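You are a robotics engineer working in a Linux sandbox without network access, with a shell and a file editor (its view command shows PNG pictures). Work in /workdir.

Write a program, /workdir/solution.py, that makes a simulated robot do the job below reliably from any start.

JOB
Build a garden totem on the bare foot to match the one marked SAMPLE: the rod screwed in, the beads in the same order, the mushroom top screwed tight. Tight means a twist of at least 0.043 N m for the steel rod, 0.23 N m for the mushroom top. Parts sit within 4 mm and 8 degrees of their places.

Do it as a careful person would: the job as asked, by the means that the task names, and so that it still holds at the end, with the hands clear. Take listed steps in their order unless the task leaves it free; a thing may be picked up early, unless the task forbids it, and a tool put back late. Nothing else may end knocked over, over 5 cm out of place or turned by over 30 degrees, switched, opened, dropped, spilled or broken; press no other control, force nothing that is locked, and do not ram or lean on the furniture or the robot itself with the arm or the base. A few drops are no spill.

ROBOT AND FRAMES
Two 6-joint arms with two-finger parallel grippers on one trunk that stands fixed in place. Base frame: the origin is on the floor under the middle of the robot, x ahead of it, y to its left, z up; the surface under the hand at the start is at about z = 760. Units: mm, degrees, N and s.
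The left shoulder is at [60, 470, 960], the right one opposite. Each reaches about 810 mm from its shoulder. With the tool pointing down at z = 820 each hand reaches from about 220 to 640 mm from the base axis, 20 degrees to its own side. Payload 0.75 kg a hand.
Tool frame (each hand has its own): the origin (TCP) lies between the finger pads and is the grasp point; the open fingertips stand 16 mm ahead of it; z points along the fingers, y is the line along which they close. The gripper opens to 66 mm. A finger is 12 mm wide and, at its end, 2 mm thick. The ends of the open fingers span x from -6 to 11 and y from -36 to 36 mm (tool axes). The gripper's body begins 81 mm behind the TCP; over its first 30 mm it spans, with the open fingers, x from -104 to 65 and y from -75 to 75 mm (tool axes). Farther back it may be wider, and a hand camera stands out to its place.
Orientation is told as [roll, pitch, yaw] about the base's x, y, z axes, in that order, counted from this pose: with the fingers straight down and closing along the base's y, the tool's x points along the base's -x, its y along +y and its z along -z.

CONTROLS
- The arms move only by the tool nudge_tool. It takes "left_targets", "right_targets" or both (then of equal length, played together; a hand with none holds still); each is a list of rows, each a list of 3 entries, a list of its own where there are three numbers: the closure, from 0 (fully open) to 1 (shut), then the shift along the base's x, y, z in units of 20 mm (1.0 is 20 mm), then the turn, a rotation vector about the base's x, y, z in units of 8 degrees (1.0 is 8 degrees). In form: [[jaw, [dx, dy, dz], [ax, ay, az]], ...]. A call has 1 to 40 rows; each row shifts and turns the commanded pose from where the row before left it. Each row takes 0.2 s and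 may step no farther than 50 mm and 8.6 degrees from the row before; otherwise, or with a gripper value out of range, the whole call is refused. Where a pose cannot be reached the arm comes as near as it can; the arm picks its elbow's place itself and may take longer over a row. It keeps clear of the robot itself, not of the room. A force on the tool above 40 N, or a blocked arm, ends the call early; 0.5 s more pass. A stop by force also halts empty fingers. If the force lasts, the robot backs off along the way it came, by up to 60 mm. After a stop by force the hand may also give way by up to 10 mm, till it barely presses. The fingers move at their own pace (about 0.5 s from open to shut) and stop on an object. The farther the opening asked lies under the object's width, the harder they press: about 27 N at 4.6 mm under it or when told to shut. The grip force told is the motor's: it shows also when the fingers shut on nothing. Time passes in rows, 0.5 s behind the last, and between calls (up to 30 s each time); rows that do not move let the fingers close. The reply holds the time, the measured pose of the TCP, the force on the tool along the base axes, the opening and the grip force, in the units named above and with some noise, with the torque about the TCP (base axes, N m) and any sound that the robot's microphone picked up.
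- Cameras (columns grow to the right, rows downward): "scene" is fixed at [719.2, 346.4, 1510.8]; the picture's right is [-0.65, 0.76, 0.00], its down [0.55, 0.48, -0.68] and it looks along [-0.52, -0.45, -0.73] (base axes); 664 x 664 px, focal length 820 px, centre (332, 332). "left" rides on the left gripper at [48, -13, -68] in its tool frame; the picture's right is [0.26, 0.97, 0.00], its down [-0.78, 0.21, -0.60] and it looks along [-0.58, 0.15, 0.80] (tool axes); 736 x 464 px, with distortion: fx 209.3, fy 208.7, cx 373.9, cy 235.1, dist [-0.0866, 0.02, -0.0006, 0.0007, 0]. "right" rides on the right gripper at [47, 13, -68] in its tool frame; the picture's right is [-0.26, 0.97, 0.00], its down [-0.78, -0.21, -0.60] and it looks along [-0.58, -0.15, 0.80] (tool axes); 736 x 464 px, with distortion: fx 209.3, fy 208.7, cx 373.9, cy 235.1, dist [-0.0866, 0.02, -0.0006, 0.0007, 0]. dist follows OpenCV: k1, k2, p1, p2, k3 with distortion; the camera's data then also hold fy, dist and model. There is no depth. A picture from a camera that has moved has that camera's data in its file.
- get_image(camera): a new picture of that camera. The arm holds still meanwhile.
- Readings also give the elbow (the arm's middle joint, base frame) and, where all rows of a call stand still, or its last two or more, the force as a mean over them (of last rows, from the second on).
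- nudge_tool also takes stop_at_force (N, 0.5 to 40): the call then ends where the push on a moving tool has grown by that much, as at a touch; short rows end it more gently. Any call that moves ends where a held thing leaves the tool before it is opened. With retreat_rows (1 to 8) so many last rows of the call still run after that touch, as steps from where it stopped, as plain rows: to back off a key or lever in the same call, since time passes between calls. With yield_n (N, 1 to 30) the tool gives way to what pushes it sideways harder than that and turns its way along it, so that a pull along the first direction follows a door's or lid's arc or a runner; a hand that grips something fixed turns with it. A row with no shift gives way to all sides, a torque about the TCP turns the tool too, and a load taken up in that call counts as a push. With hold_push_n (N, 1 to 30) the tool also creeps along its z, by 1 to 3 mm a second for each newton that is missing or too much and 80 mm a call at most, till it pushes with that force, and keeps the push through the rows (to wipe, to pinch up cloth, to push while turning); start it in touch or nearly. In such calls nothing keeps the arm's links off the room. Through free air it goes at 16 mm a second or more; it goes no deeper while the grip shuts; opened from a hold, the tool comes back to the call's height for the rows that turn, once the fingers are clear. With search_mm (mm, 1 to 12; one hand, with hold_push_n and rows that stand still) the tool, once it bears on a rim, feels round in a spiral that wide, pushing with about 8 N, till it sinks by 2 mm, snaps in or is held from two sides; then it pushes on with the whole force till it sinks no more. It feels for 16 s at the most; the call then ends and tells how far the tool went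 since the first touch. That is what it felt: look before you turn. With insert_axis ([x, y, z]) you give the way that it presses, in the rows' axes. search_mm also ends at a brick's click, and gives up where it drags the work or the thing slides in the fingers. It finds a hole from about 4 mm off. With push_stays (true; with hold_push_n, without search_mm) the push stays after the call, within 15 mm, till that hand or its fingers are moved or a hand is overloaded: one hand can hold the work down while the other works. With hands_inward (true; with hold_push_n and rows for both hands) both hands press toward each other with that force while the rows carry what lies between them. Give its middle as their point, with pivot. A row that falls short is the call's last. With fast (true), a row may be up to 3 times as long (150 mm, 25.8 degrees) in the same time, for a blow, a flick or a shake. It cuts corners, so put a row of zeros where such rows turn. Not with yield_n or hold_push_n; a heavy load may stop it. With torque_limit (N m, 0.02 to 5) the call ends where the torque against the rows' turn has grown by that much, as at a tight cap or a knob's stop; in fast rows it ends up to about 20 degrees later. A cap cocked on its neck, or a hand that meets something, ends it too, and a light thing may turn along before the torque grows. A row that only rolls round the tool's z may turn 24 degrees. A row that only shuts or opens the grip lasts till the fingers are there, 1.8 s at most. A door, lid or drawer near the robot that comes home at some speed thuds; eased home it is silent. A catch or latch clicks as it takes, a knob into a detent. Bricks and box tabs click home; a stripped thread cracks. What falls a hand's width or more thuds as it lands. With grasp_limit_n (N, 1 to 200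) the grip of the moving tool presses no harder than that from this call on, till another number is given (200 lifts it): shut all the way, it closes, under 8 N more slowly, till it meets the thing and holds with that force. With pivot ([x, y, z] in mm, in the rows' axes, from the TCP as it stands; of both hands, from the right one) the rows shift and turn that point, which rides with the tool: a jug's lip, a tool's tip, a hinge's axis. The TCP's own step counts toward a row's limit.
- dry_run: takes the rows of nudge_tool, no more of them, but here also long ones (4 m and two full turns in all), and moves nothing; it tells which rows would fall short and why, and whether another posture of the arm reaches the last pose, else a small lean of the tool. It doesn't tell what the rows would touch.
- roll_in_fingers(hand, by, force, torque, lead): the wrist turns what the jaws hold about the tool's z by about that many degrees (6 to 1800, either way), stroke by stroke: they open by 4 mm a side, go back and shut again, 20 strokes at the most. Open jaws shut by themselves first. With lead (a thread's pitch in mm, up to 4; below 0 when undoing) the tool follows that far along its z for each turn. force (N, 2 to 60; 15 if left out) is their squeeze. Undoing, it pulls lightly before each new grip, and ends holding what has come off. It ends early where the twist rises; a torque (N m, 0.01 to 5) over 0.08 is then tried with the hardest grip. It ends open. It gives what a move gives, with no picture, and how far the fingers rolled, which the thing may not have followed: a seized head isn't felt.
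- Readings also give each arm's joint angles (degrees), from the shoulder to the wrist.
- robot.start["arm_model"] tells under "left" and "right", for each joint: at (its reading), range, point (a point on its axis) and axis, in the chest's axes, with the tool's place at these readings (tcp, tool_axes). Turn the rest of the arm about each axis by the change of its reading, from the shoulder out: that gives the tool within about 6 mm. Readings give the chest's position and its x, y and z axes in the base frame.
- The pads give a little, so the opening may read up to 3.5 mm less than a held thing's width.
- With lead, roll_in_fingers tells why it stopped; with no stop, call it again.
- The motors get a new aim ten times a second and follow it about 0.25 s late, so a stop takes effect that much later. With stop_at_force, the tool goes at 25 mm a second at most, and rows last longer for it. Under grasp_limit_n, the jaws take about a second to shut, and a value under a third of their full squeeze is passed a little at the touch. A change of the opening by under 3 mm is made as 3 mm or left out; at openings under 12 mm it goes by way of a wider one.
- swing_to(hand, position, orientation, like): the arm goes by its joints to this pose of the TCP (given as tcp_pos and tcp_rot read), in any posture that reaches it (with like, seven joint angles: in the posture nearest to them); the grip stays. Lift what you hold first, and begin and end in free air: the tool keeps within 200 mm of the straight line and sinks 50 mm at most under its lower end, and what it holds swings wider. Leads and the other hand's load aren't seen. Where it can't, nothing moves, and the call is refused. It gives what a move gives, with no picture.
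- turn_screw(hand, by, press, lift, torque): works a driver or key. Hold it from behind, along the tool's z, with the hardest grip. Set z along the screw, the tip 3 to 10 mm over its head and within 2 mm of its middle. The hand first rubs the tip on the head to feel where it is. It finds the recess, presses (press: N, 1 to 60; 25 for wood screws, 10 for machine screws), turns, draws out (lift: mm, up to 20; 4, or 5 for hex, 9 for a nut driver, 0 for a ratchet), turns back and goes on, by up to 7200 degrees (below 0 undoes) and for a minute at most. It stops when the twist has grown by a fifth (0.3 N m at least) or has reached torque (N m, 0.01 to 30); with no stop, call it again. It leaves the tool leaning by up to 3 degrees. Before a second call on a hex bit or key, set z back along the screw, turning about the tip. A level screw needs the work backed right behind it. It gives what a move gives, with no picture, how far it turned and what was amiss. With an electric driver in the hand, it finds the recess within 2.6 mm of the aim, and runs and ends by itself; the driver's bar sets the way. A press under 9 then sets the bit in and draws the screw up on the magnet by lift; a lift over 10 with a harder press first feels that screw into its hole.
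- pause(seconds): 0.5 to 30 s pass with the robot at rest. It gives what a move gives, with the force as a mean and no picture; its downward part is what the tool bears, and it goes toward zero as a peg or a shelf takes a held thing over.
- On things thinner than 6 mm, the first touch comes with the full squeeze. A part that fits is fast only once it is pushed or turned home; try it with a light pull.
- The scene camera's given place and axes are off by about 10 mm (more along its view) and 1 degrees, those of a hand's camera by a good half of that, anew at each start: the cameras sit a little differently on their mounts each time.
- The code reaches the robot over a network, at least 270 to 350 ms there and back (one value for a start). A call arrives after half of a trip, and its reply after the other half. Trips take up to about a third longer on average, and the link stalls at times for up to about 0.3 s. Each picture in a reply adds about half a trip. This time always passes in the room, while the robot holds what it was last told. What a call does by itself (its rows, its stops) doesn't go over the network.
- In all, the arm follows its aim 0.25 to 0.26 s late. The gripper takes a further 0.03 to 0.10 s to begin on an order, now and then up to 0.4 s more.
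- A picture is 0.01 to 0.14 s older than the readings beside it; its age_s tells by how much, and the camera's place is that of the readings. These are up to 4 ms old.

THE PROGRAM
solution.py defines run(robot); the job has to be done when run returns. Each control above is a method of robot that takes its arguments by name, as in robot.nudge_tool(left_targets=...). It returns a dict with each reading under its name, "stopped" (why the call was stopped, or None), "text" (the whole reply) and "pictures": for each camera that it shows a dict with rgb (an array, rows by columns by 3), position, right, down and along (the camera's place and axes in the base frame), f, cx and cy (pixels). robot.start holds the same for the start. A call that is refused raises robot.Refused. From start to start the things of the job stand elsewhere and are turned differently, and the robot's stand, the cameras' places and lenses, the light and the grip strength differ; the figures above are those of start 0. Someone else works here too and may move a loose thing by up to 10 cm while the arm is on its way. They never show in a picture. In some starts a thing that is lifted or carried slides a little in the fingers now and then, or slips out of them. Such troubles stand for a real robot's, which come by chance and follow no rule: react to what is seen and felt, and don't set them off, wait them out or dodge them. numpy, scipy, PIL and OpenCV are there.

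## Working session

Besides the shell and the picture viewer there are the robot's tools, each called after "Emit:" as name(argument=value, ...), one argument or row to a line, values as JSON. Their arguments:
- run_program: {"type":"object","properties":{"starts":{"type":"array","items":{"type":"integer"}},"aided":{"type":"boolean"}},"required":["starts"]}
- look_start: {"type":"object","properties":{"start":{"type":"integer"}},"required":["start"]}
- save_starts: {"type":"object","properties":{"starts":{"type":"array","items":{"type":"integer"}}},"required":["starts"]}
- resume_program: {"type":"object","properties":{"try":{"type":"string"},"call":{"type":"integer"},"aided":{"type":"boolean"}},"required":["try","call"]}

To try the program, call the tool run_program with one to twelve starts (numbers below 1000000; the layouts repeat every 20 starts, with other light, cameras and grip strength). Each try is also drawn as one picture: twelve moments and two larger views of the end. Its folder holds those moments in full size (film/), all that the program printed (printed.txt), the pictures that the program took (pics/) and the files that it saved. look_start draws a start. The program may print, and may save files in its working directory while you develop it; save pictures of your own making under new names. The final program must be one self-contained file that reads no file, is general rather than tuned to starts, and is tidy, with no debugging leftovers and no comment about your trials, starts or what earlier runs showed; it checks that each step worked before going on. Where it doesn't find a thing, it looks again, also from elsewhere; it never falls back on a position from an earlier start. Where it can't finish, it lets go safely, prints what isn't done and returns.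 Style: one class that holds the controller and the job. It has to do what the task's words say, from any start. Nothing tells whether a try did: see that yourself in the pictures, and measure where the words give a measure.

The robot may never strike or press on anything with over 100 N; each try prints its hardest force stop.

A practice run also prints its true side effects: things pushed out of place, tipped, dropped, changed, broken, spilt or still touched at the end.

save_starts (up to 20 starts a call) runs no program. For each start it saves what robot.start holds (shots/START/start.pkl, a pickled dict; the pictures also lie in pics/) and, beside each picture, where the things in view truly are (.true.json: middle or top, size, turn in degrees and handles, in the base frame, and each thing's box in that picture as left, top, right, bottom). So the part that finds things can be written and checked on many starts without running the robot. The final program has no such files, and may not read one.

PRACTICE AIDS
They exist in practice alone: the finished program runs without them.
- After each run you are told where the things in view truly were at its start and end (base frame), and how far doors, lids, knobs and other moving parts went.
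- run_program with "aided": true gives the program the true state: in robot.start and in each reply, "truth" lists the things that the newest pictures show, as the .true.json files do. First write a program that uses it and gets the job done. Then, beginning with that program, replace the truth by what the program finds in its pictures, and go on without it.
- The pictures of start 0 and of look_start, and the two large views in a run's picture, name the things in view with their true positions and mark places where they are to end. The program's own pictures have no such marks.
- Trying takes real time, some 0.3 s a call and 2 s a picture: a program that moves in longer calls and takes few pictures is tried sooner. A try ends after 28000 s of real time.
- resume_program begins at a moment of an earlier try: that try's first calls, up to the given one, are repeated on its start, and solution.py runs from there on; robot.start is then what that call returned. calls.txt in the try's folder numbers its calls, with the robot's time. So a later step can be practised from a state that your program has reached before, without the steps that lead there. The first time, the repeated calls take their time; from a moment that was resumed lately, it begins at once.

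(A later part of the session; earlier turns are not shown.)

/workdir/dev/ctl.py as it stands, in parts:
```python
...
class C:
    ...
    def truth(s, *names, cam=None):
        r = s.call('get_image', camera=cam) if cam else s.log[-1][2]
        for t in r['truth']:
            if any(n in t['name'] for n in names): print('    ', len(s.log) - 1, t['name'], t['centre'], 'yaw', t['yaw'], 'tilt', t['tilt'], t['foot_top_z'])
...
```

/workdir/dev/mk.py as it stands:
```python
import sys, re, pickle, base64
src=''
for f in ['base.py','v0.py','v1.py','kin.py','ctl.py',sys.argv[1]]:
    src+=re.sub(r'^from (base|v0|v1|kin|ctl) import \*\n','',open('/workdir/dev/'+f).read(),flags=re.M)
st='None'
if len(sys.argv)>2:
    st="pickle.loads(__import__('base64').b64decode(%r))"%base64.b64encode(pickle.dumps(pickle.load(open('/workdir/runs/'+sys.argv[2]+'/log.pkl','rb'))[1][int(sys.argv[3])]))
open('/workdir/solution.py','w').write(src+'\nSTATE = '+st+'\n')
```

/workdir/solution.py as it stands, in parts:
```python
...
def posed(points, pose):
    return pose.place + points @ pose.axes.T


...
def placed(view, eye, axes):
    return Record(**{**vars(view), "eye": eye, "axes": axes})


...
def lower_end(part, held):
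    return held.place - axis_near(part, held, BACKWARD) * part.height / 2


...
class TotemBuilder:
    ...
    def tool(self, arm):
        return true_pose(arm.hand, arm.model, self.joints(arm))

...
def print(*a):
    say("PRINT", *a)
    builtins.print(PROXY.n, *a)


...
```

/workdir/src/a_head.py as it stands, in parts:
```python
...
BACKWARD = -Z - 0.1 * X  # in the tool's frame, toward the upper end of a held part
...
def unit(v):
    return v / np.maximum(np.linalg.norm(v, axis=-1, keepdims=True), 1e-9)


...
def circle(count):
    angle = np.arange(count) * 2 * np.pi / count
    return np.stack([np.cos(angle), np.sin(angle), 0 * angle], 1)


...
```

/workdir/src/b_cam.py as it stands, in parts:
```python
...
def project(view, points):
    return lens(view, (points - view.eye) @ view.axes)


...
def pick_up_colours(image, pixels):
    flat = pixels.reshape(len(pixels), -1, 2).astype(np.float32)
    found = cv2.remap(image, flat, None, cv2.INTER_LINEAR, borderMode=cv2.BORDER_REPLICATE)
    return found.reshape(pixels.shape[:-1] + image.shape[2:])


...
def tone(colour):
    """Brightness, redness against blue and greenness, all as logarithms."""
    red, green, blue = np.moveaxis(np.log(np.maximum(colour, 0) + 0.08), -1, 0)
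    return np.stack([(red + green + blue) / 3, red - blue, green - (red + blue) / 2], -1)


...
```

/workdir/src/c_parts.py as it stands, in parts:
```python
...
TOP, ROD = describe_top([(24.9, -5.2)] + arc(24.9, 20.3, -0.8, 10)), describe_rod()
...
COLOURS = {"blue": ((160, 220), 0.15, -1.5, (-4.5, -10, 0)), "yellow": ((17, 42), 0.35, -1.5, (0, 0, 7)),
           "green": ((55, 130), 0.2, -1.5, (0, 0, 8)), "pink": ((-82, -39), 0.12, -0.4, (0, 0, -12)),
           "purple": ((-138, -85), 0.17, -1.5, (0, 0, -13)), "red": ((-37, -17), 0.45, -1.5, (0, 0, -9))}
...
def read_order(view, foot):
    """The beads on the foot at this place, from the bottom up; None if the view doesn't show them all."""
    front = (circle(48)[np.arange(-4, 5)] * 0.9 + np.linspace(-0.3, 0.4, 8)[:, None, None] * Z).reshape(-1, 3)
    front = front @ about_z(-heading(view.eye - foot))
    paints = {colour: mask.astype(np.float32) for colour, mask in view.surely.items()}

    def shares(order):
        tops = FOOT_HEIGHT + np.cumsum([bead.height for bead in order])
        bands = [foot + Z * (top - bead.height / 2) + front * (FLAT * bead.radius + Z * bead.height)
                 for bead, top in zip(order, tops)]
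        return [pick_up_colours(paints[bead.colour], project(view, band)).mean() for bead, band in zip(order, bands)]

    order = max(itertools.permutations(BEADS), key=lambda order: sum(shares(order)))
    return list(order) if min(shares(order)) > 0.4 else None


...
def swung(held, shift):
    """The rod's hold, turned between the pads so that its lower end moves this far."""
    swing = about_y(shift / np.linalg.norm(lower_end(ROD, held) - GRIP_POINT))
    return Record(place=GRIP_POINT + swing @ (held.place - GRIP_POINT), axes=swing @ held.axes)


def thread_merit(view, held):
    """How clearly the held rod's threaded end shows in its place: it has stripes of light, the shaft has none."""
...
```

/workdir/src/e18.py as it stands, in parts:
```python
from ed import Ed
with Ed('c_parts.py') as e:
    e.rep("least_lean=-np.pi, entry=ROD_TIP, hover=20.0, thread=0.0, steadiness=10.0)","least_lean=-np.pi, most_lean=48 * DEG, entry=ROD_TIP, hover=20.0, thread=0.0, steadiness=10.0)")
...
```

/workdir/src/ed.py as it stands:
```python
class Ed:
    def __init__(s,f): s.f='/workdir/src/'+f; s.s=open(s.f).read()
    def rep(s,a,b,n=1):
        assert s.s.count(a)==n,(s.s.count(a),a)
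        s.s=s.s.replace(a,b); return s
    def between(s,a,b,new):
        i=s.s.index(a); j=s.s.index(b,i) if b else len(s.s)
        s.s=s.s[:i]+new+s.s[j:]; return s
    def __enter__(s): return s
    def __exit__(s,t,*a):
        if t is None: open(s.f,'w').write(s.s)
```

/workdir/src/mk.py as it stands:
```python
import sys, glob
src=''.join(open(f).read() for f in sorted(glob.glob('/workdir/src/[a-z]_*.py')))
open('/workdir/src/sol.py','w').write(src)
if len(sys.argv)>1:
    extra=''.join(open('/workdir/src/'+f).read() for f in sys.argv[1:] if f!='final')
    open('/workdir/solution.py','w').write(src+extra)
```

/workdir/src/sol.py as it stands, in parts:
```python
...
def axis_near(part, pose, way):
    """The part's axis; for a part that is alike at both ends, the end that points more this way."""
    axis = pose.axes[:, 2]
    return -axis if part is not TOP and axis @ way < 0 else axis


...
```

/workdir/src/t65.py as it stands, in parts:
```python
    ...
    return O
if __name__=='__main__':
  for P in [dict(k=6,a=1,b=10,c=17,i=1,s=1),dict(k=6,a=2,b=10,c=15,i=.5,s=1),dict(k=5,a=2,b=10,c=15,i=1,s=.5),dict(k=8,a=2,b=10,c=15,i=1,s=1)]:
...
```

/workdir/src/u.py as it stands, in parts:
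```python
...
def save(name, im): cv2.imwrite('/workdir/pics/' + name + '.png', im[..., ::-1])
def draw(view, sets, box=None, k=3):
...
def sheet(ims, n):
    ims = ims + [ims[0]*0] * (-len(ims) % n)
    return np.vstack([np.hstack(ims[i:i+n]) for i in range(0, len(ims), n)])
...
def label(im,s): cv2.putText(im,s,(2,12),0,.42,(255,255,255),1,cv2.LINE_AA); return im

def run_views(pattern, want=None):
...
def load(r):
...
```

```bash
cd /workdir/src; cp keep/v047/solution.py /workdir/solution.py
cat > e21.py <<'E'
from ed import Ed
with Ed('c_parts.py') as e:
    e.rep("paints = {colour: mask.astype(np.float32) for colour, mask in view.surely.items()}",
          "paints = {colour: np.mean([view.surely[colour], view.maybe[colour]], 0, np.float32) for colour in COLOURS}")
E
python3 e21.py; python3 mk.py
cat > t73.py <<'E'
from u import *
out=[]
SH=np.arange(-24,24.1,0.5)
for r in run_views('0[3-5]*',lambda r:r.part=='steel rod'):
    try: v=load(r)
    except Exception as e: continue
    held=Record(**r.held); tv=placed(v,*r.mount); tool=v.tool
    m=np.array([thread_merit(tv,swung(held,s)) for s in SH])
    t=r.truth.get('steel rod')
    out.append(dict(tag=r.tag,hand=r.hand,m=m,end=posed(lower_end(ROD,held),tool),mid=posed(held.place,tool),axis=(tool.axes@held.axes)[:,2],true=t,q=r.quality,held=r.held,tool=r.tool))
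pickle.dump(out,open('t73.pkl','wb')); print(len(out))
E
time python3 t73.py; ls /workdir/runs | sed 's/_start.*//' | uniq -c | tail -30
```

```text
583
      1 022
      1 023
     10 024
     10 025
     12 029
     12 030
      8 031
      6 032
      8 033
     12 034
     12 035
     12 036
     10 037
      1 038
      1 039
      1 040
      1 041
      1 042
     12 043
     12 044
     12 045
      4 046
     10 047
     10 048
      2 049
      1 050
      1 051
      4 052
      4 053
      8 054
real	0m35.081s
user	0m33.832s
sys	0m1.239s
```

```bash
cd /workdir/src; cat > t74.py <<'E'
from u import *
D=pickle.load(open('t73.pkl','rb')); SH=np.arange(-24,24.1,0.5)
last=None
for d in D:
    run=d['tag'].split(':')[0]
    if int(run[:3])<43: continue
    m=d['m']; k=m.argmax(); t=d['true']
    s='%s z%.0f pk%+.1f %.3f m0 %.3f q%.2f'%(d['tag'].split(':')[1],d['end'][2],SH[k],m[k],m[48],d['q'])
    if t and not t['age']: s+=' t%d/%.0f'%(t['tilt'],np.degrees(np.arccos(abs(d['axis'][2]))))
    if run!=last: print('\n'+run,d['hand'][0],end=' | '); last=run
    if abs(SH[k])>2 or m[k]<0.02: print(s,end=' | ')
    else: print('.',end='')
E
python3 t74.py | cut -c1-900
```

```text
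043/1000 r | 22 z120 pk-11.5 0.001 m0 -0.007 q0.59 t1/0 | 42 z61 pk-13.0 0.008 m0 -0.007 q0.57 t4/2 | 45 z120 pk+6.5 0.077 m0 -0.006 q0.61 t6/0 | 72 z30 pk+8.0 0.076 m0 -0.002 q0.50 t6/0 | 75 z34 pk+8.5 0.076 m0 -0.003 q0.57 t7/0 | 84 z30 pk+11.5 0.079 m0 -0.008 q0.57 t8/1 | 86 z50 pk+11.0 0.072 m0 0.001 q0.60 t9/0 | 88 z34 pk+11.5 0.078 m0 -0.013 q0.56 t9/0 | 99 z30 pk+13.5 0.081 m0 -0.011 q0.57 t10/1 | 103 z30 pk+13.5 0.082 m0 -0.006 q0.58 t10/0 | 105 z49 pk+13.5 0.075 m0 -0.000 q0.57 t11/0 | 107 z33 pk+10.5 0.084 m0 -0.011 q0.58 t8/0 | 116 z30 pk+12.0 0.090 m0 -0.015 q0.58 t9/1 | 118 z49 pk+15.0 0.086 m0 -0.000 q0.60 t10/2 | 120 z34 pk+18.5 0.077 m0 -0.021 q0.52 t14/0 | 130 z29 pk+20.0 0.081 m0 -0.027 q0.50 t15/1 | 134 z28 pk+20.0 0.083 m0 -0.019 q0.53 t15/0 | 
043/1001 l | ....
043/1003 l | ....
043/1008 l | .52 z31 pk-2.5 0.057 m0 0.030 q0.45 t4/0 | 55 z33 pk-3.5 0.051 m0 0.009 q0.43 t4/0 | 66 z30 pk-2.5 0.059 m0 0.026 q0.43 t4/1 | 70 z29 pk-5.0 0.042 m0 -0.021 q0.44 t6/1 | 72 z48 pk-4.5 0.047 m0 -0.013 q0.46 t5/0 | 74 z35 pk-4.5 0.041 m0 -0.007 q0.45 t6/0 | 80 z30 pk-5.0 0.042 m0 -0.017 q0.42 t6/1 | 84 z29 pk-5.5 0.035 m0 -0.010 q0.45 t7/0 | 86 z49 pk-7.0 0.034 m0 -0.023 q0.47 t7/0 | 88 z35 pk-9.5 0.038 m0 -0.044 q0.45 t11/0 | 97 z29 pk-10.0 0.039 m0 -0.030 q0.41 t12/1 | 101 z29 pk-10.5 0.031 m0 -0.023 q0.42 t12/0 | 103 z47 pk-7.5 0.033 m0 -0.035 q0.47 t12/3 | 105 z34 pk-4.5 0.040 m0 0.008 q0.46 t4/0 | .
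043/311 r | ....
043/312 l | ....
043/313 r | ....
043/314 l | 25 z121 pk+3.5 0.078 m0 0.028 q0.65 t0/0 | 52 z32 pk+4.5 0.071 m0 0.018 q0.51 t1/1 | 55 z33 pk+2.5 0.077 m0 0.046 q0.53 t1/0 | .
043/315 l | ....
043/317 l | ....
043/318 l | ....
043/319 r | ....
044/320 l | 26 z41 pk+24.0 -0.006 m0 -0.013 q0.42 t81/90 | 
044/321 l | 24 z119 pk+4.5 0.024 m0 -0.014 q0.57 t8/0 | 51 z29 pk+7.5 0.034 m0 -0.010 q0.50 t10/1 | 53 z40 pk+9.0 0.030 m0 -0.008 q0.50 t11/0 | ......78 z29 pk+2.5 0.057 m0 0.029 q0.48 t0/0 | ..........
044/322 l | 22 z118 pk-6.0 0.003 m0 -0.013 q0.55 t8/0 | 42 z60 pk+21.0 0.005 m0 -0.009 q0.55 t12/2 | 44 z40 pk+18.0 0.087 m0 -0.006 q0.55 t14/0 | ....
044/324 l | 23 z116 pk+8.0 -0.000 m0 -0.008 q0.57 t1/0 | 39 z75 pk-12.5 0.005 m0 -0.006 q0.51 t2/1 | 41 z40 pk+4.0 0.048 m0 -0.006 q0.55 t3/0 | ...
044/325 l | 24 z116 pk-24.0 0.003 m0 -0.012 q0.54 t0/0 | 44 z61 pk-11.0 0.003 m0 -0.013 q0.50 t2/2 | 46 z39 pk+3.0 0.046 m0 0.006 q0.53 t3/0 | ...
044/326 r | 22 z119 pk+8.5 0.060 m0 -0.010 q0.54 t9/0 | 49 z31 pk+10.0 0.072 m0 0.003 q0.49 t9/1 | 51 z40 pk+8.0 0.074 m0 -0.003 q0.49 t10/0 | ...
044/328 l | 26 z118 pk+7.5 0.041 m0 -0.029 q0.62 t8/0 | 53 z32 pk+10.0 0.093 m0 -0.004 q0.51 t8/0 | 55 z41 pk+7.0 0.085 m0 0.010 q0.54 t8/0 | ...
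044/330 l | 23 z40 pk-7.5 -0.001 m0 -0.005 q0.22 t81/89 | 
044/331 r | 22 z119 pk-22.5 0.002 m0 -0.001 q0.64 t1/0 | 46 z45 pk-22.0 0.008 m0 -0.001 q0.50 t2/1 | 48 z36 pk+4.0 0.050 m0 0.006 q0.52 t4/0 | ...
044/333 r | 26 z119 pk+11.0 0.015 m0 -0.012 q0.62 t0/0 | 53 z37 pk+12.0 0.014 m0 0.001 q0.52 t1/1 | ...
044/336 l | 24 z118 pk-24.0 0.007 m0 -0.005 q0.60 t4/0 | 44 z60 pk-13.5 0.001 m0 -0.009 q0.55 t2/2 | 46 z40 pk-3.0 0.055 m0 -0.016 q0.58 t1/0 | ...
044/339 r | 22 z119 pk+5.0 0.040 m0 0.021 q0.57 t5/0 | 49 z37 pk+6.5 0.050 m0 0.014 q0.47 t5/1 | 51 z37 pk-4.0 0.096 m0 -0.011 q0.51 t3/0 | ...
045/320 l | 25 z118 pk-14.0 0.001 m0 -0.040 q0.60 t9/0 | 49 z45 pk-17.5 0.000 m0 -0.002 q0.55 t10/1 | 50 z30 pk-10.0 0.028 m0 -0.066 q0.55 t10/1 | ....
045/321 l | 22 z119 pk+5.0 0.029 m0 -0.011 q0.56 t8/0 | 49 z30 pk+6.0 0.042 m0 -0.001 q0.50 t8/1 | 50 z30 pk+7.0 0.042 m0 -0.006 q0.50 t8/0 | ....
045/330 l | 23 z119 pk-20.0 0.001 m0 -0.048 q0.60 t8/0 | 40 z70 pk+3.5 0.002 m0 -0.003 q0.59 t9/1 | 41 z30 pk-12.0 0.006 m0 -0.028 q0.59 t9/1 | 43 z39 pk-11.5 0.025 m0 -0.025 q0.60 t8/0 | ....
045/343 l | 24 z117 pk-21.5 0.007 m0 -0.001 q0.61 t3/0 | 40 z74 pk+7.0 -0.000 m0 -0.003 q0.60 t6/1 | 41 z30 pk+10.5 0.051 m0 -0.003 q0.60 t6/1 | ....
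045/347 l | 23 z118 pk+0.5 0.004 m0 0.004 q0.52 t6/0 | 32 z104 pk-18.5 0.010 m0 0.002 q0.51 t5/1 | 33 z30 pk-18.5 0.005 m0 -0.001 q0.53 t5/1 | 35 z38 pk-8.5 0.005 m0 -0.002 q0.55 t4/0 | 37 z33 pk-1.5 0.011 m0 -0.001 q0.52 t4/0 | 44 z30 pk-11.5 0.009 m0 -0.001 q0.52 t4/0 | 46 z49 pk+5.5 0.035 m0 -0.003 q0.54 t3/0 | 49 z121 pk+5.0 0.015 m0 -0.005 q0.49 t6/0 | 76 z30 pk-12.5 0.011 m0 -0.002 q0.51 t6/0 | 77 z30 pk-12.0 0.009 m0 -0.002 q0.51 t6/0 | 79 z39 pk-23.5 0.007 m0 0.001 q0.52 t6/0 | ..94 z46 pk+5.0 0.008 m0 -0.001 q0.54 t5/0 | .107 z30 pk+10.0 0.011 m0 0.007 q0.52 t3/1 | 109 z48 pk-6.5 0.011 m0 -0.018 q0.53 t2/1 | 111 z33 pk+0.5 0.017 m0 0.016 q0.52 t4/0 | 120 z31 pk-10.0 0.005 m0 -0.002 q0.54 t3/1 | 122 z49 pk-3.0 0.015 m0 -0.027 q0.55 t2/1 | 125 z120 pk-3.5 0.017 m0 -0.022 q0.49 t2/0 | 152 z31 pk-1.0 0.010 m0 -0.001 q0.53 t1/1 | 153 z30 pk-1.0 0.014 m0 0.000 q0.53 t1/1 | 155 z39 pk-
045/349 l | 26 z116 pk+2.0 0.003 m0 -0.001 q0.54 t6/1 | 50 z45 pk-6.5 -0.000 m0 -0.006 q0.43 t5/1 | 51 z30 pk-4.5 0.038 m0 -0.018 q0.44 t5/1 | ....
045/352 l | 25 z115 pk+4.5 0.093 m0 0.016 q0.60 t6/0 | 52 z29 pk+4.5 0.097 m0 0.014 q0.49 t5/0 | 53 z30 pk+5.0 0.095 m0 0.005 q0.50 t5/0 | ....
045/353 r | 25 z117 pk+9.0 0.004 m0 -0.008 q0.54 t4/0 | 41 z75 pk-14.5 0.001 m0 -0.003 q0.50 t4/1 | 42 z30 pk+8.5 0.052 m0 -0.009 q0.50 t4/1 | ....
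045/354 l | 26 z119 pk-19.5 0.003 m0 -0.006 q0.60 t6/0 | 50 z44 pk-24.0 0.002 m0 -0.001 q0.54 t9/2 | 51 z30 pk+11.5 0.052 m0 -0.003 q0.54 t9/2 | ....
045/355 l | 22 z119 pk-3.0 0.052 m0 0.004 q0.61 t4/0 | .50 z30 pk-3.0 0.037 m0 -0.008 q0.48 t4/0 | ....
045/357 l | .50 z36 pk+3.0 0.013 m0 0.009 q0.46 t7/1 | 51 z30 pk-5.5 0.034 m0 -0.030 q0.45 t7/1 | ....
045/359 r | 42 z33 pk-15.5 0.010 m0 -0.007 q0.45 t85/77 | 
046/359 r | 23 z120 pk-1.0 0.004 m0 0.003 q0.56 t8/0 | 42 z63 pk+17.0 0.013 m0 -0.000 q0.53 t7/1 | 43 z30 pk+9.5 0.047 m0 -0.008 q0.53 t7/1 | ....
046/367 l | 22 z121 pk-15.5 0.002 m0 -0.010 q0.58 t3/0 | 42 z61 pk-11.0 0.003 m0 -0.000 q0.52 t5/1 | 43 z30 pk+8.5 0.057 m0 0.000 q0.53 t5/1 | ....
046/379 r | 22 z118 pk+5.5 0.043 m0 0.011 q0.49 t6/0 | 49 z31 pk+5.0 0.043 m0 0.014 q0.42 t6/1 | 50 z30 pk+4.0 0.043 m0 0.018 q0.42 t6/1 | ...66 z26 pk-2.5 0.057 m0 0.038 q0.40 t0/0 | 
046/399 r | 23 z117 pk-3.5 0.104 m0 0.003 q0.57 t4/0 | 50 z30 pk-4.0 0.077 m0 -0.015 q0.48 t4/0 | 51 z30 pk-4.5 0.071 m0 -0.031 q0.48 t4/0 | ....
049/1028 l | ...
049/1029 l | ...
054/1028 l | 33 z121 pk-11.0 0.003 m0 -0.010 q0.60 t3/0 | 57 z45 pk-1.0 0.006 m0 0.006 q0.52 t0/1 | ....
054/1029 l | 32 z117 pk-2.5 0.083 m0 0.020 q0.63 t3/0 | 59 z30 pk-3.0 0.085 m0 0.015 q0.48 t3/0 | 60 z30 pk-4.0 0.084 m0 -0.006 q0.48 t3/0 | ....
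054/407 l | 34 z118 pk-5.5 0.022 m0 -0.044 q0.61 t7/0 | 61 z30 pk-5.5 0.010 m0 -0.035 q0.33 t7/0 | 62 z30 pk-5.5 0.007 m0 -0.033 q0.31 t7/0 | 65 z122 pk-5.5 0.020 m0 -0.044 q0.62 t7/0 | 92 z30 pk-12.5 0.006 m0 -0.033 q0.30 t7/0 | 95 z123 pk-6.0 0.021 m0 -0.044 q0.62 t7/0 | 122 z30 pk-13.0 0.005 m0 -0.034 q0.34 t7/0 | 123 z30 pk-18.0 0.006 m0 -0.035 q0.33 t7/0 | 125 z38 pk-5.5 0.008 m0 -0.030 q0.38 t7/0 | 127 z32 pk+4.0 0.020 m0 -0.018 q0.34 t6/0 | 136 z30 pk-5.0 0.009 m0 -0.014 q0.36 t7/1 | 138 z47 pk+15.0 0.038 m0 -0.036 q0.42 t6/0 | 141 z120 pk-20.5 0.013 m0 -0.008 q0.60 t24/0 | 168 z27 pk-21.0 0.014 m0 -0.000 q0.54 t24/0 | 169 z30 pk-16.0 0.005 m0 -0.014 q0.54 t24/0 | 171 z39 pk-17.5 0.013 m0 -0.012 q0.59 t24/0 | 173 z34 pk-23.5 0.000 m0 -0.011 q0.55 t24/0 | 181 z30 pk-16.5 0.008 m0 -0.014 q0.55 t25/0 | 183 z51 pk-17.0 0.013 m0 -0.019 q0.61 t24/0 | 185 z36 pk+17.0 0.012 m0 -0.021 q0.5
054/408 l | 34 z117 pk-3.5 0.049 m0 0.004 q0.55 t4/1 | 61 z30 pk-4.0 0.046 m0 -0.003 q0.47 t5/0 | 62 z30 pk-4.5 0.046 m0 -0.011 q0.47 t5/0 | ....
054/409 l | 31 z116 pk-4.5 0.041 m0 -0.032 q0.62 t5/0 | 58 z30 pk-5.0 0.039 m0 -0.027 q0.49 t6/0 | 59 z30 pk-5.0 0.037 m0 -0.031 q0.48 t6/0 | ....
054/411 r | 32 z121 pk-3.0 0.086 m0 0.004 q0.63 t3/0 | 59 z30 pk-3.0 0.079 m0 -0.008 q0.49 t3/0 | 60 z30 pk-3.0 0.081 m0 -0.009 q0.48 t3/0 | ...74 z26 pk-2.5 0.086 m0 0.026 q0.50 t0/0 | 
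054/419 r | 32 z117 pk-4.0 0.056 m0 -0.027 q0.62 t6/0 | 59 z30 pk-4.5 0.063 m0 -0.021 q0.51 t6/0 | 60 z30 pk-5.0 0.059 m0 -0.026 q0.51 t6/0 | ....
```

```bash
cd /workdir/src; cat > t75.py <<'E'
from u import *
ims=[]
for run,ns in (('054_start407',(34,62,127,138)),('045_start347',(23,33,46,111)),('054_start409',(31,58)),('054_start411',(32,59))):
    R={r.n:r for r in run_views(run)}
    for n in ns:
        r=R[n]; v=load(r); held=Record(**r.held); tv=placed(v,*r.mount)
        c=project(tv,lower_end(ROD,held)); x,y=int(c[0]),int(c[1])
        pts=project(tv,np.array([lower_end(ROD,swung(held,s)) for s in (-8,0,8)]))+[14,0]
        ims.append(label(draw(v,[pts],(x-36,y-40,x+36,y+70),4),run[4:]+' %d'%n))
save('a',sheet(ims,6))
E
python3 t75.py
```

```text
(no output)
```

View /workdir/pics/a.png

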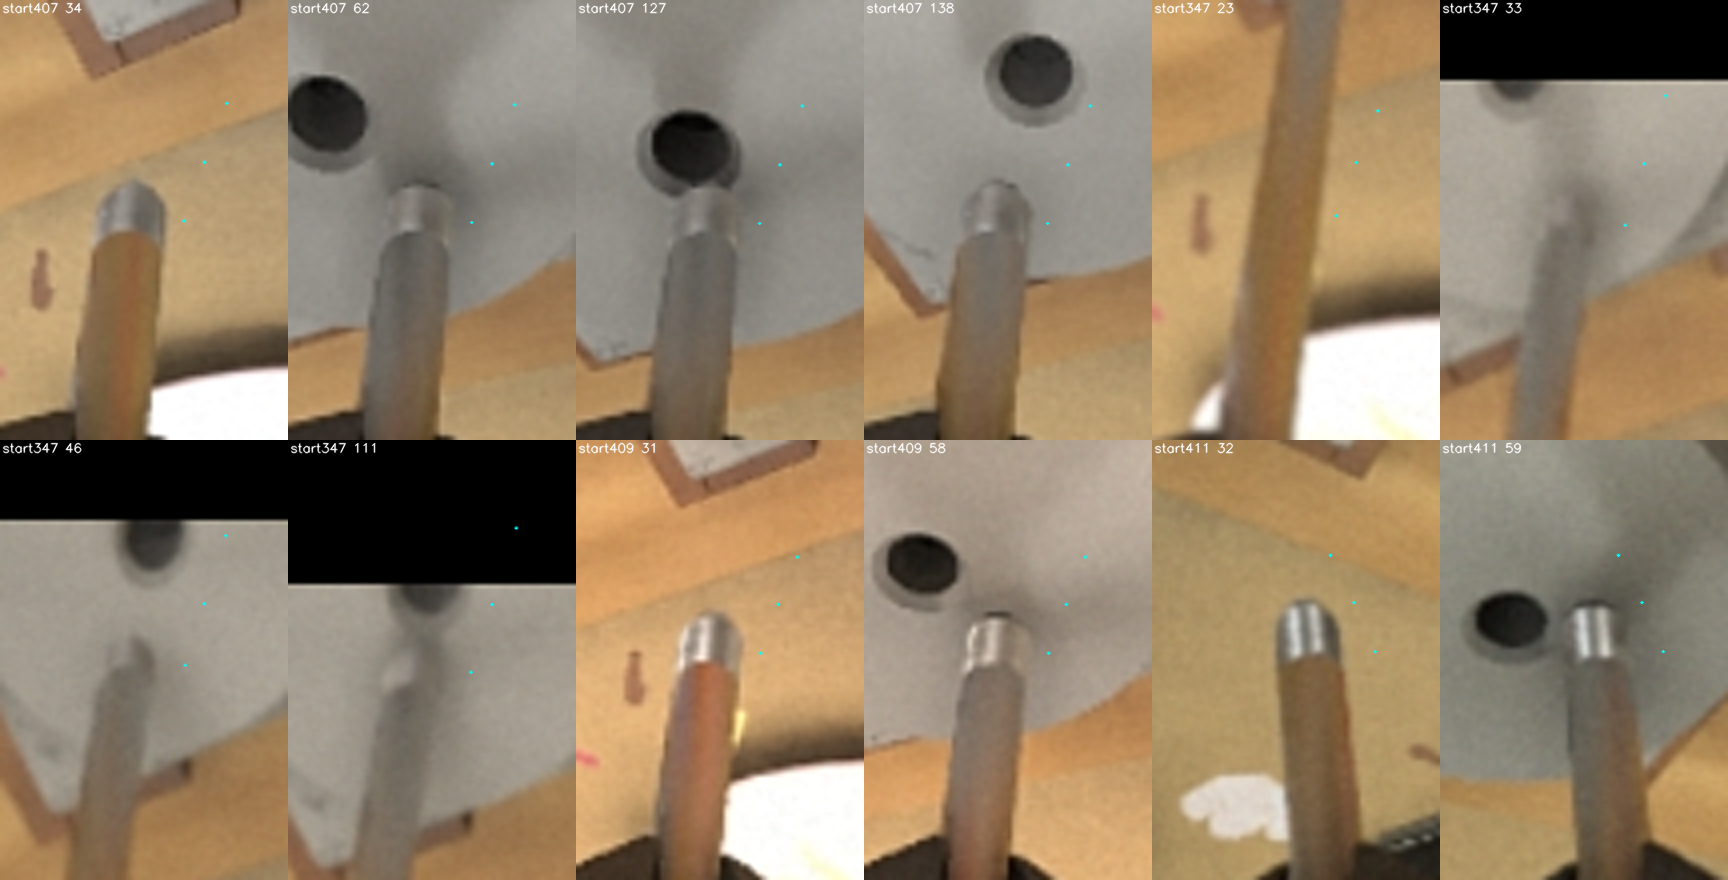

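```bash
cd /workdir/src; grep -n "def tone" -A8 b_cam.py; grep -n "def pick_up_colours" -A8 b_cam.py; grep -n "ROD_\w* *[,=]" a_head.py b_cam.py | head; cat > t76.py <<'E'
from u import *
SH=np.arange(-24,24.1,0.5)
D={d['tag']:d for d in pickle.load(open('t73.pkl','rb'))}
runs={}
for r in run_views('0[3-5]*',lambda r:r.part=='steel rod' and r.tag in D): runs.setdefault(r.dir,[]).append(r)
rows=np.arange(-6.25,20)
def strip(view,held):
    axis, end = axis_near(ROD, held, BACKWARD), lower_end(ROD, held)
    across = unit(np.cross(axis, view.eye - end))
    front = 3.6 * circle(48)[np.arange(-6, 7)] @ [np.cross(across, axis), across, axis]
    return pick_up_colours(view.tones, project(view, end + front + rows[:, None, None] * axis))
out=[]
for d,R in runs.items():
    strong=[i for i,r in enumerate(R) if D[r.tag]['m'].max()>0.035 and r.tag!='054/407:138']
    for i,r in enumerate(R):
        if 'start407' in d and r.n<=138: ref=swung(Record(**R[0].held),-5.5)
        else:
            nxt=[j for j in strong if j>=i]
            if not nxt or (nxt[0]!=i and (nxt[0]>3 or D[r.tag]['end'][2]<0)): continue
            j=nxt[0]; ref=swung(Record(**R[j].held),SH[D[R[j].tag]['m'].argmax()])
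        v=load(r); v.tones=tone(cv2.GaussianBlur(v.rgb,(0,0),0.8)/v.white).astype(np.float32); tv=placed(v,*r.mount)
        z=posed(lower_end(ROD,ref),v.tool)[2]
        out.append(dict(tag=r.tag,z=z,S=np.array([strip(tv,swung(ref,s)) for s in SH]),own=i in strong))
pickle.dump(out,open('t76.pkl','wb')); print(len(out),out[0]['S'].shape)
E
time python3 t76.py
```

```text
67:def tone(colour):
68-    """Brightness, redness against blue and greenness, all as logarithms."""
69-    red, green, blue = np.moveaxis(np.log(np.maximum(colour, 0) + 0.08), -1, 0)
70-    return np.stack([(red + green + blue) / 3, red - blue, green - (red + blue) / 2], -1)
71-
72-
73-def alike(tone_a, tone_b, sharpness=0.5):
74-    return np.exp(-sharpness * (((tone_a - tone_b) / TONE_SPREAD) ** 2).sum(-1))
75-
52:def pick_up_colours(image, pixels):
53-    flat = pixels.reshape(len(pixels), -1, 2).astype(np.float32)
54-    found = cv2.remap(image, flat, None, cv2.INTER_LINEAR, borderMode=cv2.BORDER_REPLICATE)
55-    return found.reshape(pixels.shape[:-1] + image.shape[2:])
56-
57-
58-def covered_by(view, corners):
59-    """The pixels that a convex body with these corners takes up."""
60-    mask = np.zeros(view.rgb.shape[:2], np.uint8)
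a_head.py:37:ROD_LENGTH, ROD_LEAD_IN, ROD_THREAD = 144.0, 3.0, 7.0
a_head.py:39:ROD_TIP = FOOT_HEIGHT + ROD_LENGTH - ROD_LEAD_IN - ROD_THREAD
b_cam.py:260:ROD_SOCKETS = [BOARD[1].corners, BOARD[10].corners]
480 (97, 27, 13, 3)
real	0m30.267s
user	0m27.676s
sys	0m2.720s
```

```bash
cd /workdir/src; cat > t77.py <<'E'
from u import *
SH=np.arange(-24,24.1,0.5); rows=np.arange(-6.25,20)
D=pickle.load(open('t76.pkl','rb'))
def seg(S,a,b): return S[:,(rows>=a)&(rows<b)]
def old(S):
    th,sh=np.diff(seg(S,2.5,10)[...,0]),np.diff(seg(S,10,15)[...,0])
    return np.abs(th.mean(1)).mean(-1)-th.std(1).mean(-1)/2-np.abs(sh).mean((1,2))
def grey(S,k=0.05,kd=0.05):
    th,sh,be=seg(S,2.5,10),seg(S,10,15),seg(S,-7,-3)
    w=lambda A:A[...,1].mean((1,2))
    return old(S)+k*(np.minimum(w(sh),w(be))-np.abs(th[...,1]).mean((1,2)))-kd*np.maximum(0,sh[...,0].mean((1,2))-th[...,0].mean(2).min(1))
def step(S,k=0.05,kd=0.05):
    th,sh=seg(S,2.5,10),seg(S,10,15)
    return old(S)+k*(sh[...,1].mean(2).min(1)-th[...,1].mean(2).max(1))+kd*np.minimum(0.2,th[...,0].mean(2).min(1)-sh[...,0].mean(2).max(1))
def report(name,f):
    res=[]
    for d in D:
        m=f(d['S']); near=np.abs(SH)<=1.5; far=np.abs(SH)>=3.5
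        res.append((m[near].max(),m[far].max(),d['z']>80,SH[m.argmax()]))
    res=np.array(res)
    for hi in (1,0):
        r=res[res[:,2]==hi]
        print(name,'hover' if hi else 'low  ',len(r),'true pct',np.percentile(r[:,0],[0,2,10,50]).round(3).tolist(),'false pct',np.percentile(r[:,1],[50,90,98,100]).round(3).tolist(),'wrong',(r[:,1]>r[:,0]).sum(),'bias %.2f'%np.median(r[:,3]))
    return res
if __name__=='__main__':
    report('old ',old)
    for k,kd in ((.03,.03),(.05,.05),(.1,.05)): report('grey %s %s'%(k,kd),lambda S:grey(S,k,kd))
    for k,kd in ((.03,.03),(.05,.05),(.1,.05),(.05,.1),(.1,.1)): report('step %s %s'%(k,kd),lambda S:step(S,k,kd))
    for d in D:
        if '/407' in d['tag'] and d['tag'][-2:] in('34','62'): print(d['tag']); print(np.c_[rows,d['S'][48].mean(1)].T)
E
python3 t77.py
```

```text
old  hover 100 true pct [-0.055, -0.034, 0.02, 0.062] false pct [0.026, 0.042, 0.049, 0.089] wrong 9 bias 0.00
old  low   380 true pct [-0.024, 0.009, 0.039, 0.062] false pct [0.022, 0.039, 0.051, 0.082] wrong 8 bias 0.00
grey 0.03 0.03 hover 100 true pct [-0.057, -0.037, 0.03, 0.073] false pct [0.03, 0.047, 0.055, 0.087] wrong 10 bias 0.00
grey 0.03 0.03 low   380 true pct [-0.025, 0.005, 0.038, 0.06] false pct [0.02, 0.037, 0.048, 0.078] wrong 4 bias 0.00
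grey 0.05 0.05 hover 100 true pct [-0.058, -0.043, 0.037, 0.08] false pct [0.032, 0.05, 0.06, 0.086] wrong 10 bias 0.00
grey 0.05 0.05 low   380 true pct [-0.025, 0.001, 0.037, 0.059] false pct [0.019, 0.036, 0.047, 0.076] wrong 5 bias 0.00
grey 0.1 0.05 hover 100 true pct [-0.059, -0.051, 0.046, 0.097] false pct [0.04, 0.06, 0.073, 0.095] wrong 10 bias 0.00
grey 0.1 0.05 low   380 true pct [-0.027, -0.007, 0.035, 0.057] false pct [0.016, 0.034, 0.044, 0.069] wrong 9 bias 0.00
step 0.03 0.03 hover 100 true pct [-0.058, -0.048, 0.029, 0.073] false pct [0.026, 0.043, 0.061, 0.101] wrong 10 bias 0.00
step 0.03 0.03 low   380 true pct [-0.024, 0.01, 0.042, 0.065] false pct [0.022, 0.039, 0.051, 0.078] wrong 4 bias 0.00
step 0.05 0.05 hover 100 true pct [-0.065, -0.056, 0.034, 0.079] false pct [0.026, 0.044, 0.068, 0.109] wrong 10 bias 0.00
step 0.05 0.05 low   380 true pct [-0.025, 0.011, 0.044, 0.069] false pct [0.022, 0.039, 0.052, 0.076] wrong 5 bias 0.00
step 0.1 0.05 hover 100 true pct [-0.085, -0.06, 0.041, 0.09] false pct [0.026, 0.048, 0.077, 0.119] wrong 10 bias 0.00
step 0.1 0.05 low   380 true pct [-0.028, 0.01, 0.046, 0.073] false pct [0.023, 0.04, 0.052, 0.077] wrong 5 bias 0.00
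step 0.05 0.1 hover 100 true pct [-0.087, -0.063, 0.036, 0.087] false pct [0.026, 0.046, 0.078, 0.119] wrong 10 bias 0.00
step 0.05 0.1 low   380 true pct [-0.069, 0.015, 0.048, 0.076] false pct [0.022, 0.039, 0.051, 0.069] wrong 5 bias 0.00
step 0.1 0.1 hover 100 true pct [-0.108, -0.064, 0.044, 0.096] false pct [0.027, 0.049, 0.086, 0.129] wrong 10 bias 0.00
step 0.1 0.1 low   380 true pct [-0.071, 0.015, 0.05, 0.079] false pct [0.023, 0.04, 0.053, 0.075] wrong 5 bias 0.00
054/407:34
[[-6.25 -5.25 -4.25 -3.25 -2.25 -1.25 -0.25  0.75  1.75  2.75  3.75  4.75  5.75  6.75  7.75  8.75  9.75 10.75 11.75 12.75 13.75 14.75 15.75 16.75 17.75 18.75 19.75]
 [-0.02 -0.03 -0.04 -0.04 -0.04 -0.04 -0.03 -0.05 -0.12 -0.18 -0.21 -0.22 -0.22 -0.22 -0.22 -0.2  -0.22 -0.31 -0.37 -0.39 -0.39 -0.39 -0.38 -0.38 -0.38 -0.38 -0.39]
 [ 0.46  0.45  0.43  0.4   0.36  0.33  0.3   0.25  0.18  0.11  0.06  0.03  0.02  0.02  0.02  0.05  0.17  0.36  0.52  0.57  0.58  0.58  0.58  0.58  0.57  0.57  0.57]
 [ 0.05  0.05  0.05  0.05  0.04  0.04  0.04  0.03  0.02  0.   -0.01 -0.01 -0.01 -0.01 -0.01 -0.01 -0.01  0.01  0.03  0.05  0.05  0.05  0.05  0.05  0.05  0.05  0.05]]
054/407:62
[[-6.25 -5.25 -4.25 -3.25 -2.25 -1.25 -0.25  0.75  1.75  2.75  3.75  4.75  5.75  6.75  7.75  8.75  9.75 10.75 11.75 12.75 13.75 14.75 15.75 16.75 17.75 18.75 19.75]
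 [-0.21 -0.24 -0.26 -0.29 -0.32 -0.34 -0.37 -0.41 -0.38 -0.25 -0.2  -0.2  -0.21 -0.22 -0.22 -0.2  -0.21 -0.31 -0.37 -0.37 -0.36 -0.35 -0.35 -0.34 -0.34 -0.34 -0.35]
 [-0.1  -0.1  -0.1  -0.1  -0.1  -0.1  -0.1  -0.1  -0.09 -0.1  -0.1  -0.09 -0.08 -0.08 -0.08 -0.09 -0.1  -0.1  -0.09 -0.09 -0.08 -0.08 -0.07 -0.06 -0.06 -0.06 -0.06]
 [-0.06 -0.05 -0.05 -0.06 -0.06 -0.06 -0.06 -0.06 -0.06 -0.07 -0.06 -0.06 -0.06 -0.07 -0.06 -0.06 -0.06 -0.06 -0.06 -0.06 -0.06 -0.06 -0.06 -0.06 -0.06 -0.06 -0.06]]
054/407:362
[[-6.25 -5.25 -4.25 -3.25 -2.25 -1.25 -0.25  0.75  1.75  2.75  3.75  4.75  5.75  6.75  7.75  8.75  9.75 10.75 11.75 12.75 13.75 14.75 15.75 16.75 17.75 18.75 19.75]
 [ 0.    0.01  0.01  0.02  0.04  0.04  0.05  0.02 -0.37 -1.01 -1.18 -1.08 -0.86 -0.5  -0.26 -0.18 -0.07 -0.08 -0.1  -0.13 -0.17 -0.22 -0.3  -0.34 -0.25 -0.13 -0.13]
 [-0.06 -0.06 -0.06 -0.06 -0.07 -0.07 -0.07 -0.07 -0.06 -0.02 -0.01 -0.01 -0.02 -0.04 -0.06 -0.05 -0.05 -0.05 -0.04 -0.04 -0.05 -0.05 -0.05 -0.05 -0.05 -0.05  0.01]
 [-0.02 -0.02 -0.02 -0.02 -0.02 -0.01 -0.02 -0.02 -0.02 -0.01 -0.01 -0.01 -0.01 -0.02 -0.02 -0.02 -0.01 -0.02 -0.02 -0.01 -0.02 -0.02 -0.01 -0.02 -0.02 -0.02 -0.01]]
```

```bash
cd /workdir/src; cat > t78.py <<'E'
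from t77 import *
def step2(S,k=0.05,kd=0.1):
    th,sh=seg(S,2.5,10),seg(S,10,15)
    a,b=th.mean(2),sh.mean(2)
    w=np.array([-kd,k,0])
    return old(S)+(b@w).min(1)-(a@w).max(1)
def step3(S,k=0.05,kd=0.1):
    th,sh=seg(S,2.5,10),seg(S,11,15)
    a,b=th.mean(2),sh.mean(2)
    w=np.array([-kd,k,0])
    return old(S)+np.minimum((b@w).min(1)-(a@w).max(1),0.03)
F=dict(old=old,step=lambda S:step(S,.05,.1),s2=step2,s3=step3)
for n,f in F.items(): report(n,f)
for d in D:
    M={n:f(d['S']) for n,f in F.items()}
    if any(abs(SH[m.argmax()])>2 or m.max()<0.025 for m in M.values()):
        print(d['tag'],'z%.0f'%d['z'],' | '.join('%s %+.1f %.3f (%.3f)'%(n,SH[m.argmax()],m.max(),m[np.abs(SH)<=1.5].max()) for n,m in M.items()))
E
python3 t78.py
```

```text
old hover 100 true pct [-0.055, -0.034, 0.02, 0.062] false pct [0.026, 0.042, 0.049, 0.089] wrong 9 bias 0.00
old low   380 true pct [-0.024, 0.009, 0.039, 0.062] false pct [0.022, 0.039, 0.051, 0.082] wrong 8 bias 0.00
step hover 100 true pct [-0.087, -0.063, 0.036, 0.087] false pct [0.026, 0.046, 0.078, 0.119] wrong 10 bias 0.00
step low   380 true pct [-0.069, 0.015, 0.048, 0.076] false pct [0.022, 0.039, 0.051, 0.069] wrong 5 bias 0.00
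s2 hover 100 true pct [-0.087, -0.063, 0.036, 0.089] false pct [0.026, 0.046, 0.078, 0.121] wrong 10 bias 0.00
s2 low   380 true pct [-0.069, 0.015, 0.049, 0.077] false pct [0.023, 0.039, 0.052, 0.069] wrong 5 bias 0.00
s3 hover 100 true pct [-0.075, -0.063, 0.049, 0.092] false pct [0.027, 0.05, 0.079, 0.119] wrong 9 bias 0.00
s3 low   380 true pct [-0.066, 0.018, 0.054, 0.082] false pct [0.024, 0.041, 0.053, 0.092] wrong 5 bias 0.00
032/5:44 z48 old +0.0 0.011 (0.011) | step +3.5 -0.004 (-0.050) | s2 +3.5 -0.002 (-0.050) | s3 +4.0 0.000 (-0.050)
033/210:26 z121 old +0.0 0.019 (0.019) | step +0.0 0.046 (0.046) | s2 -0.5 0.047 (0.047) | s3 +0.0 0.049 (0.049)
043/1000:22 z89 old -6.5 0.047 (-0.048) | step -6.5 0.074 (-0.051) | s2 -6.5 0.075 (-0.051) | s3 -6.5 0.077 (-0.051)
044/321:24 z121 old -2.0 0.026 (0.022) | step -2.5 0.056 (0.044) | s2 -2.5 0.060 (0.044) | s3 -2.0 0.056 (0.052)
044/322:22 z91 old -8.0 0.089 (-0.055) | step -8.0 0.119 (-0.063) | s2 -8.0 0.121 (-0.063) | s3 -8.0 0.119 (-0.063)
044/324:23 z72 old -4.5 0.039 (-0.024) | step -4.0 0.050 (-0.024) | s2 -4.0 0.050 (-0.023) | s3 -4.0 0.056 (-0.020)
044/325:24 z85 old +24.0 0.041 (-0.034) | step -4.5 0.047 (-0.037) | s2 -4.5 0.047 (-0.036) | s3 -4.5 0.057 (-0.035)
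044/331:22 z104 old -4.0 0.053 (-0.022) | step -4.0 0.082 (-0.087) | s2 -4.0 0.085 (-0.087) | s3 -4.0 0.083 (-0.075)
044/336:24 z88 old -4.5 0.031 (-0.027) | step -4.5 0.044 (-0.068) | s2 -4.5 0.044 (-0.068) | s3 -4.0 0.053 (-0.065)
045/343:24 z74 old +4.5 0.045 (0.007) | step -5.5 0.040 (-0.025) | s2 -5.5 0.040 (-0.025) | s3 -5.5 0.047 (-0.025)
045/349:26 z102 old -3.0 0.036 (0.028) | step -3.0 0.054 (0.031) | s2 -3.0 0.054 (0.031) | s3 -2.5 0.066 (0.050)
045/353:25 z72 old +14.0 0.061 (0.026) | step -3.0 0.076 (0.031) | s2 -3.0 0.076 (0.032) | s3 -3.0 0.084 (0.052)
045/354:26 z105 old -4.5 0.049 (-0.005) | step -4.5 0.077 (-0.021) | s2 -4.0 0.078 (-0.021) | s3 -4.5 0.079 (-0.009)
046/367:22 z90 old -4.0 0.045 (-0.005) | step -4.0 0.065 (-0.006) | s2 -4.0 0.065 (-0.005) | s3 -4.0 0.075 (0.005)
054/1028:33 z106 old -4.0 0.049 (-0.004) | step -4.0 0.065 (-0.022) | s2 -4.0 0.065 (-0.005) | s3 -4.0 0.076 (0.004)
054/407:34 z118 old +0.0 0.022 (0.022) | step +0.0 0.041 (0.041) | s2 +0.0 0.041 (0.041) | s3 +0.0 0.052 (0.052)
054/407:61 z30 old +0.0 0.010 (0.010) | step -0.5 0.017 (0.017) | s2 -0.5 0.018 (0.018) | s3 +0.0 0.021 (0.021)
054/407:62 z30 old +0.0 0.007 (0.007) | step -0.5 0.014 (0.014) | s2 -0.5 0.015 (0.015) | s3 +0.0 0.019 (0.019)
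054/407:65 z122 old -0.5 0.019 (0.019) | step -0.5 0.036 (0.036) | s2 -0.5 0.036 (0.036) | s3 +0.0 0.048 (0.048)
054/407:92 z30 old -7.5 0.005 (0.004) | step -0.5 0.014 (0.014) | s2 -0.5 0.014 (0.014) | s3 -0.5 0.017 (0.017)
054/407:95 z123 old -1.0 0.020 (0.020) | step -0.5 0.039 (0.039) | s2 -0.5 0.039 (0.039) | s3 -0.5 0.050 (0.050)
054/407:122 z30 old -7.5 0.005 (0.004) | step -0.5 0.015 (0.015) | s2 -0.5 0.015 (0.015) | s3 -0.5 0.018 (0.018)
054/407:123 z30 old -12.5 0.006 (0.004) | step -0.5 0.014 (0.014) | s2 -0.5 0.015 (0.015) | s3 -0.5 0.017 (0.017)
054/407:125 z38 old -0.5 0.008 (0.008) | step -0.5 0.015 (0.015) | s2 -0.5 0.015 (0.015) | s3 -0.5 0.018 (0.018)
054/407:127 z32 old +9.0 0.021 (0.015) | step -0.5 0.022 (0.022) | s2 -0.5 0.022 (0.022) | s3 -0.5 0.024 (0.024)
054/407:136 z30 old +0.0 0.009 (0.009) | step -0.5 0.016 (0.016) | s2 -0.5 0.017 (0.017) | s3 +0.0 0.020 (0.020)
054/407:138 z47 old +19.5 0.037 (0.020) | step -0.5 0.023 (0.023) | s2 -0.5 0.024 (0.024) | s3 -0.5 0.026 (0.026)
054/407:362 z28 old +0.0 0.043 (0.043) | step -24.0 -0.007 (-0.069) | s2 -24.0 -0.006 (-0.069) | s3 -24.0 -0.006 (-0.066)
```

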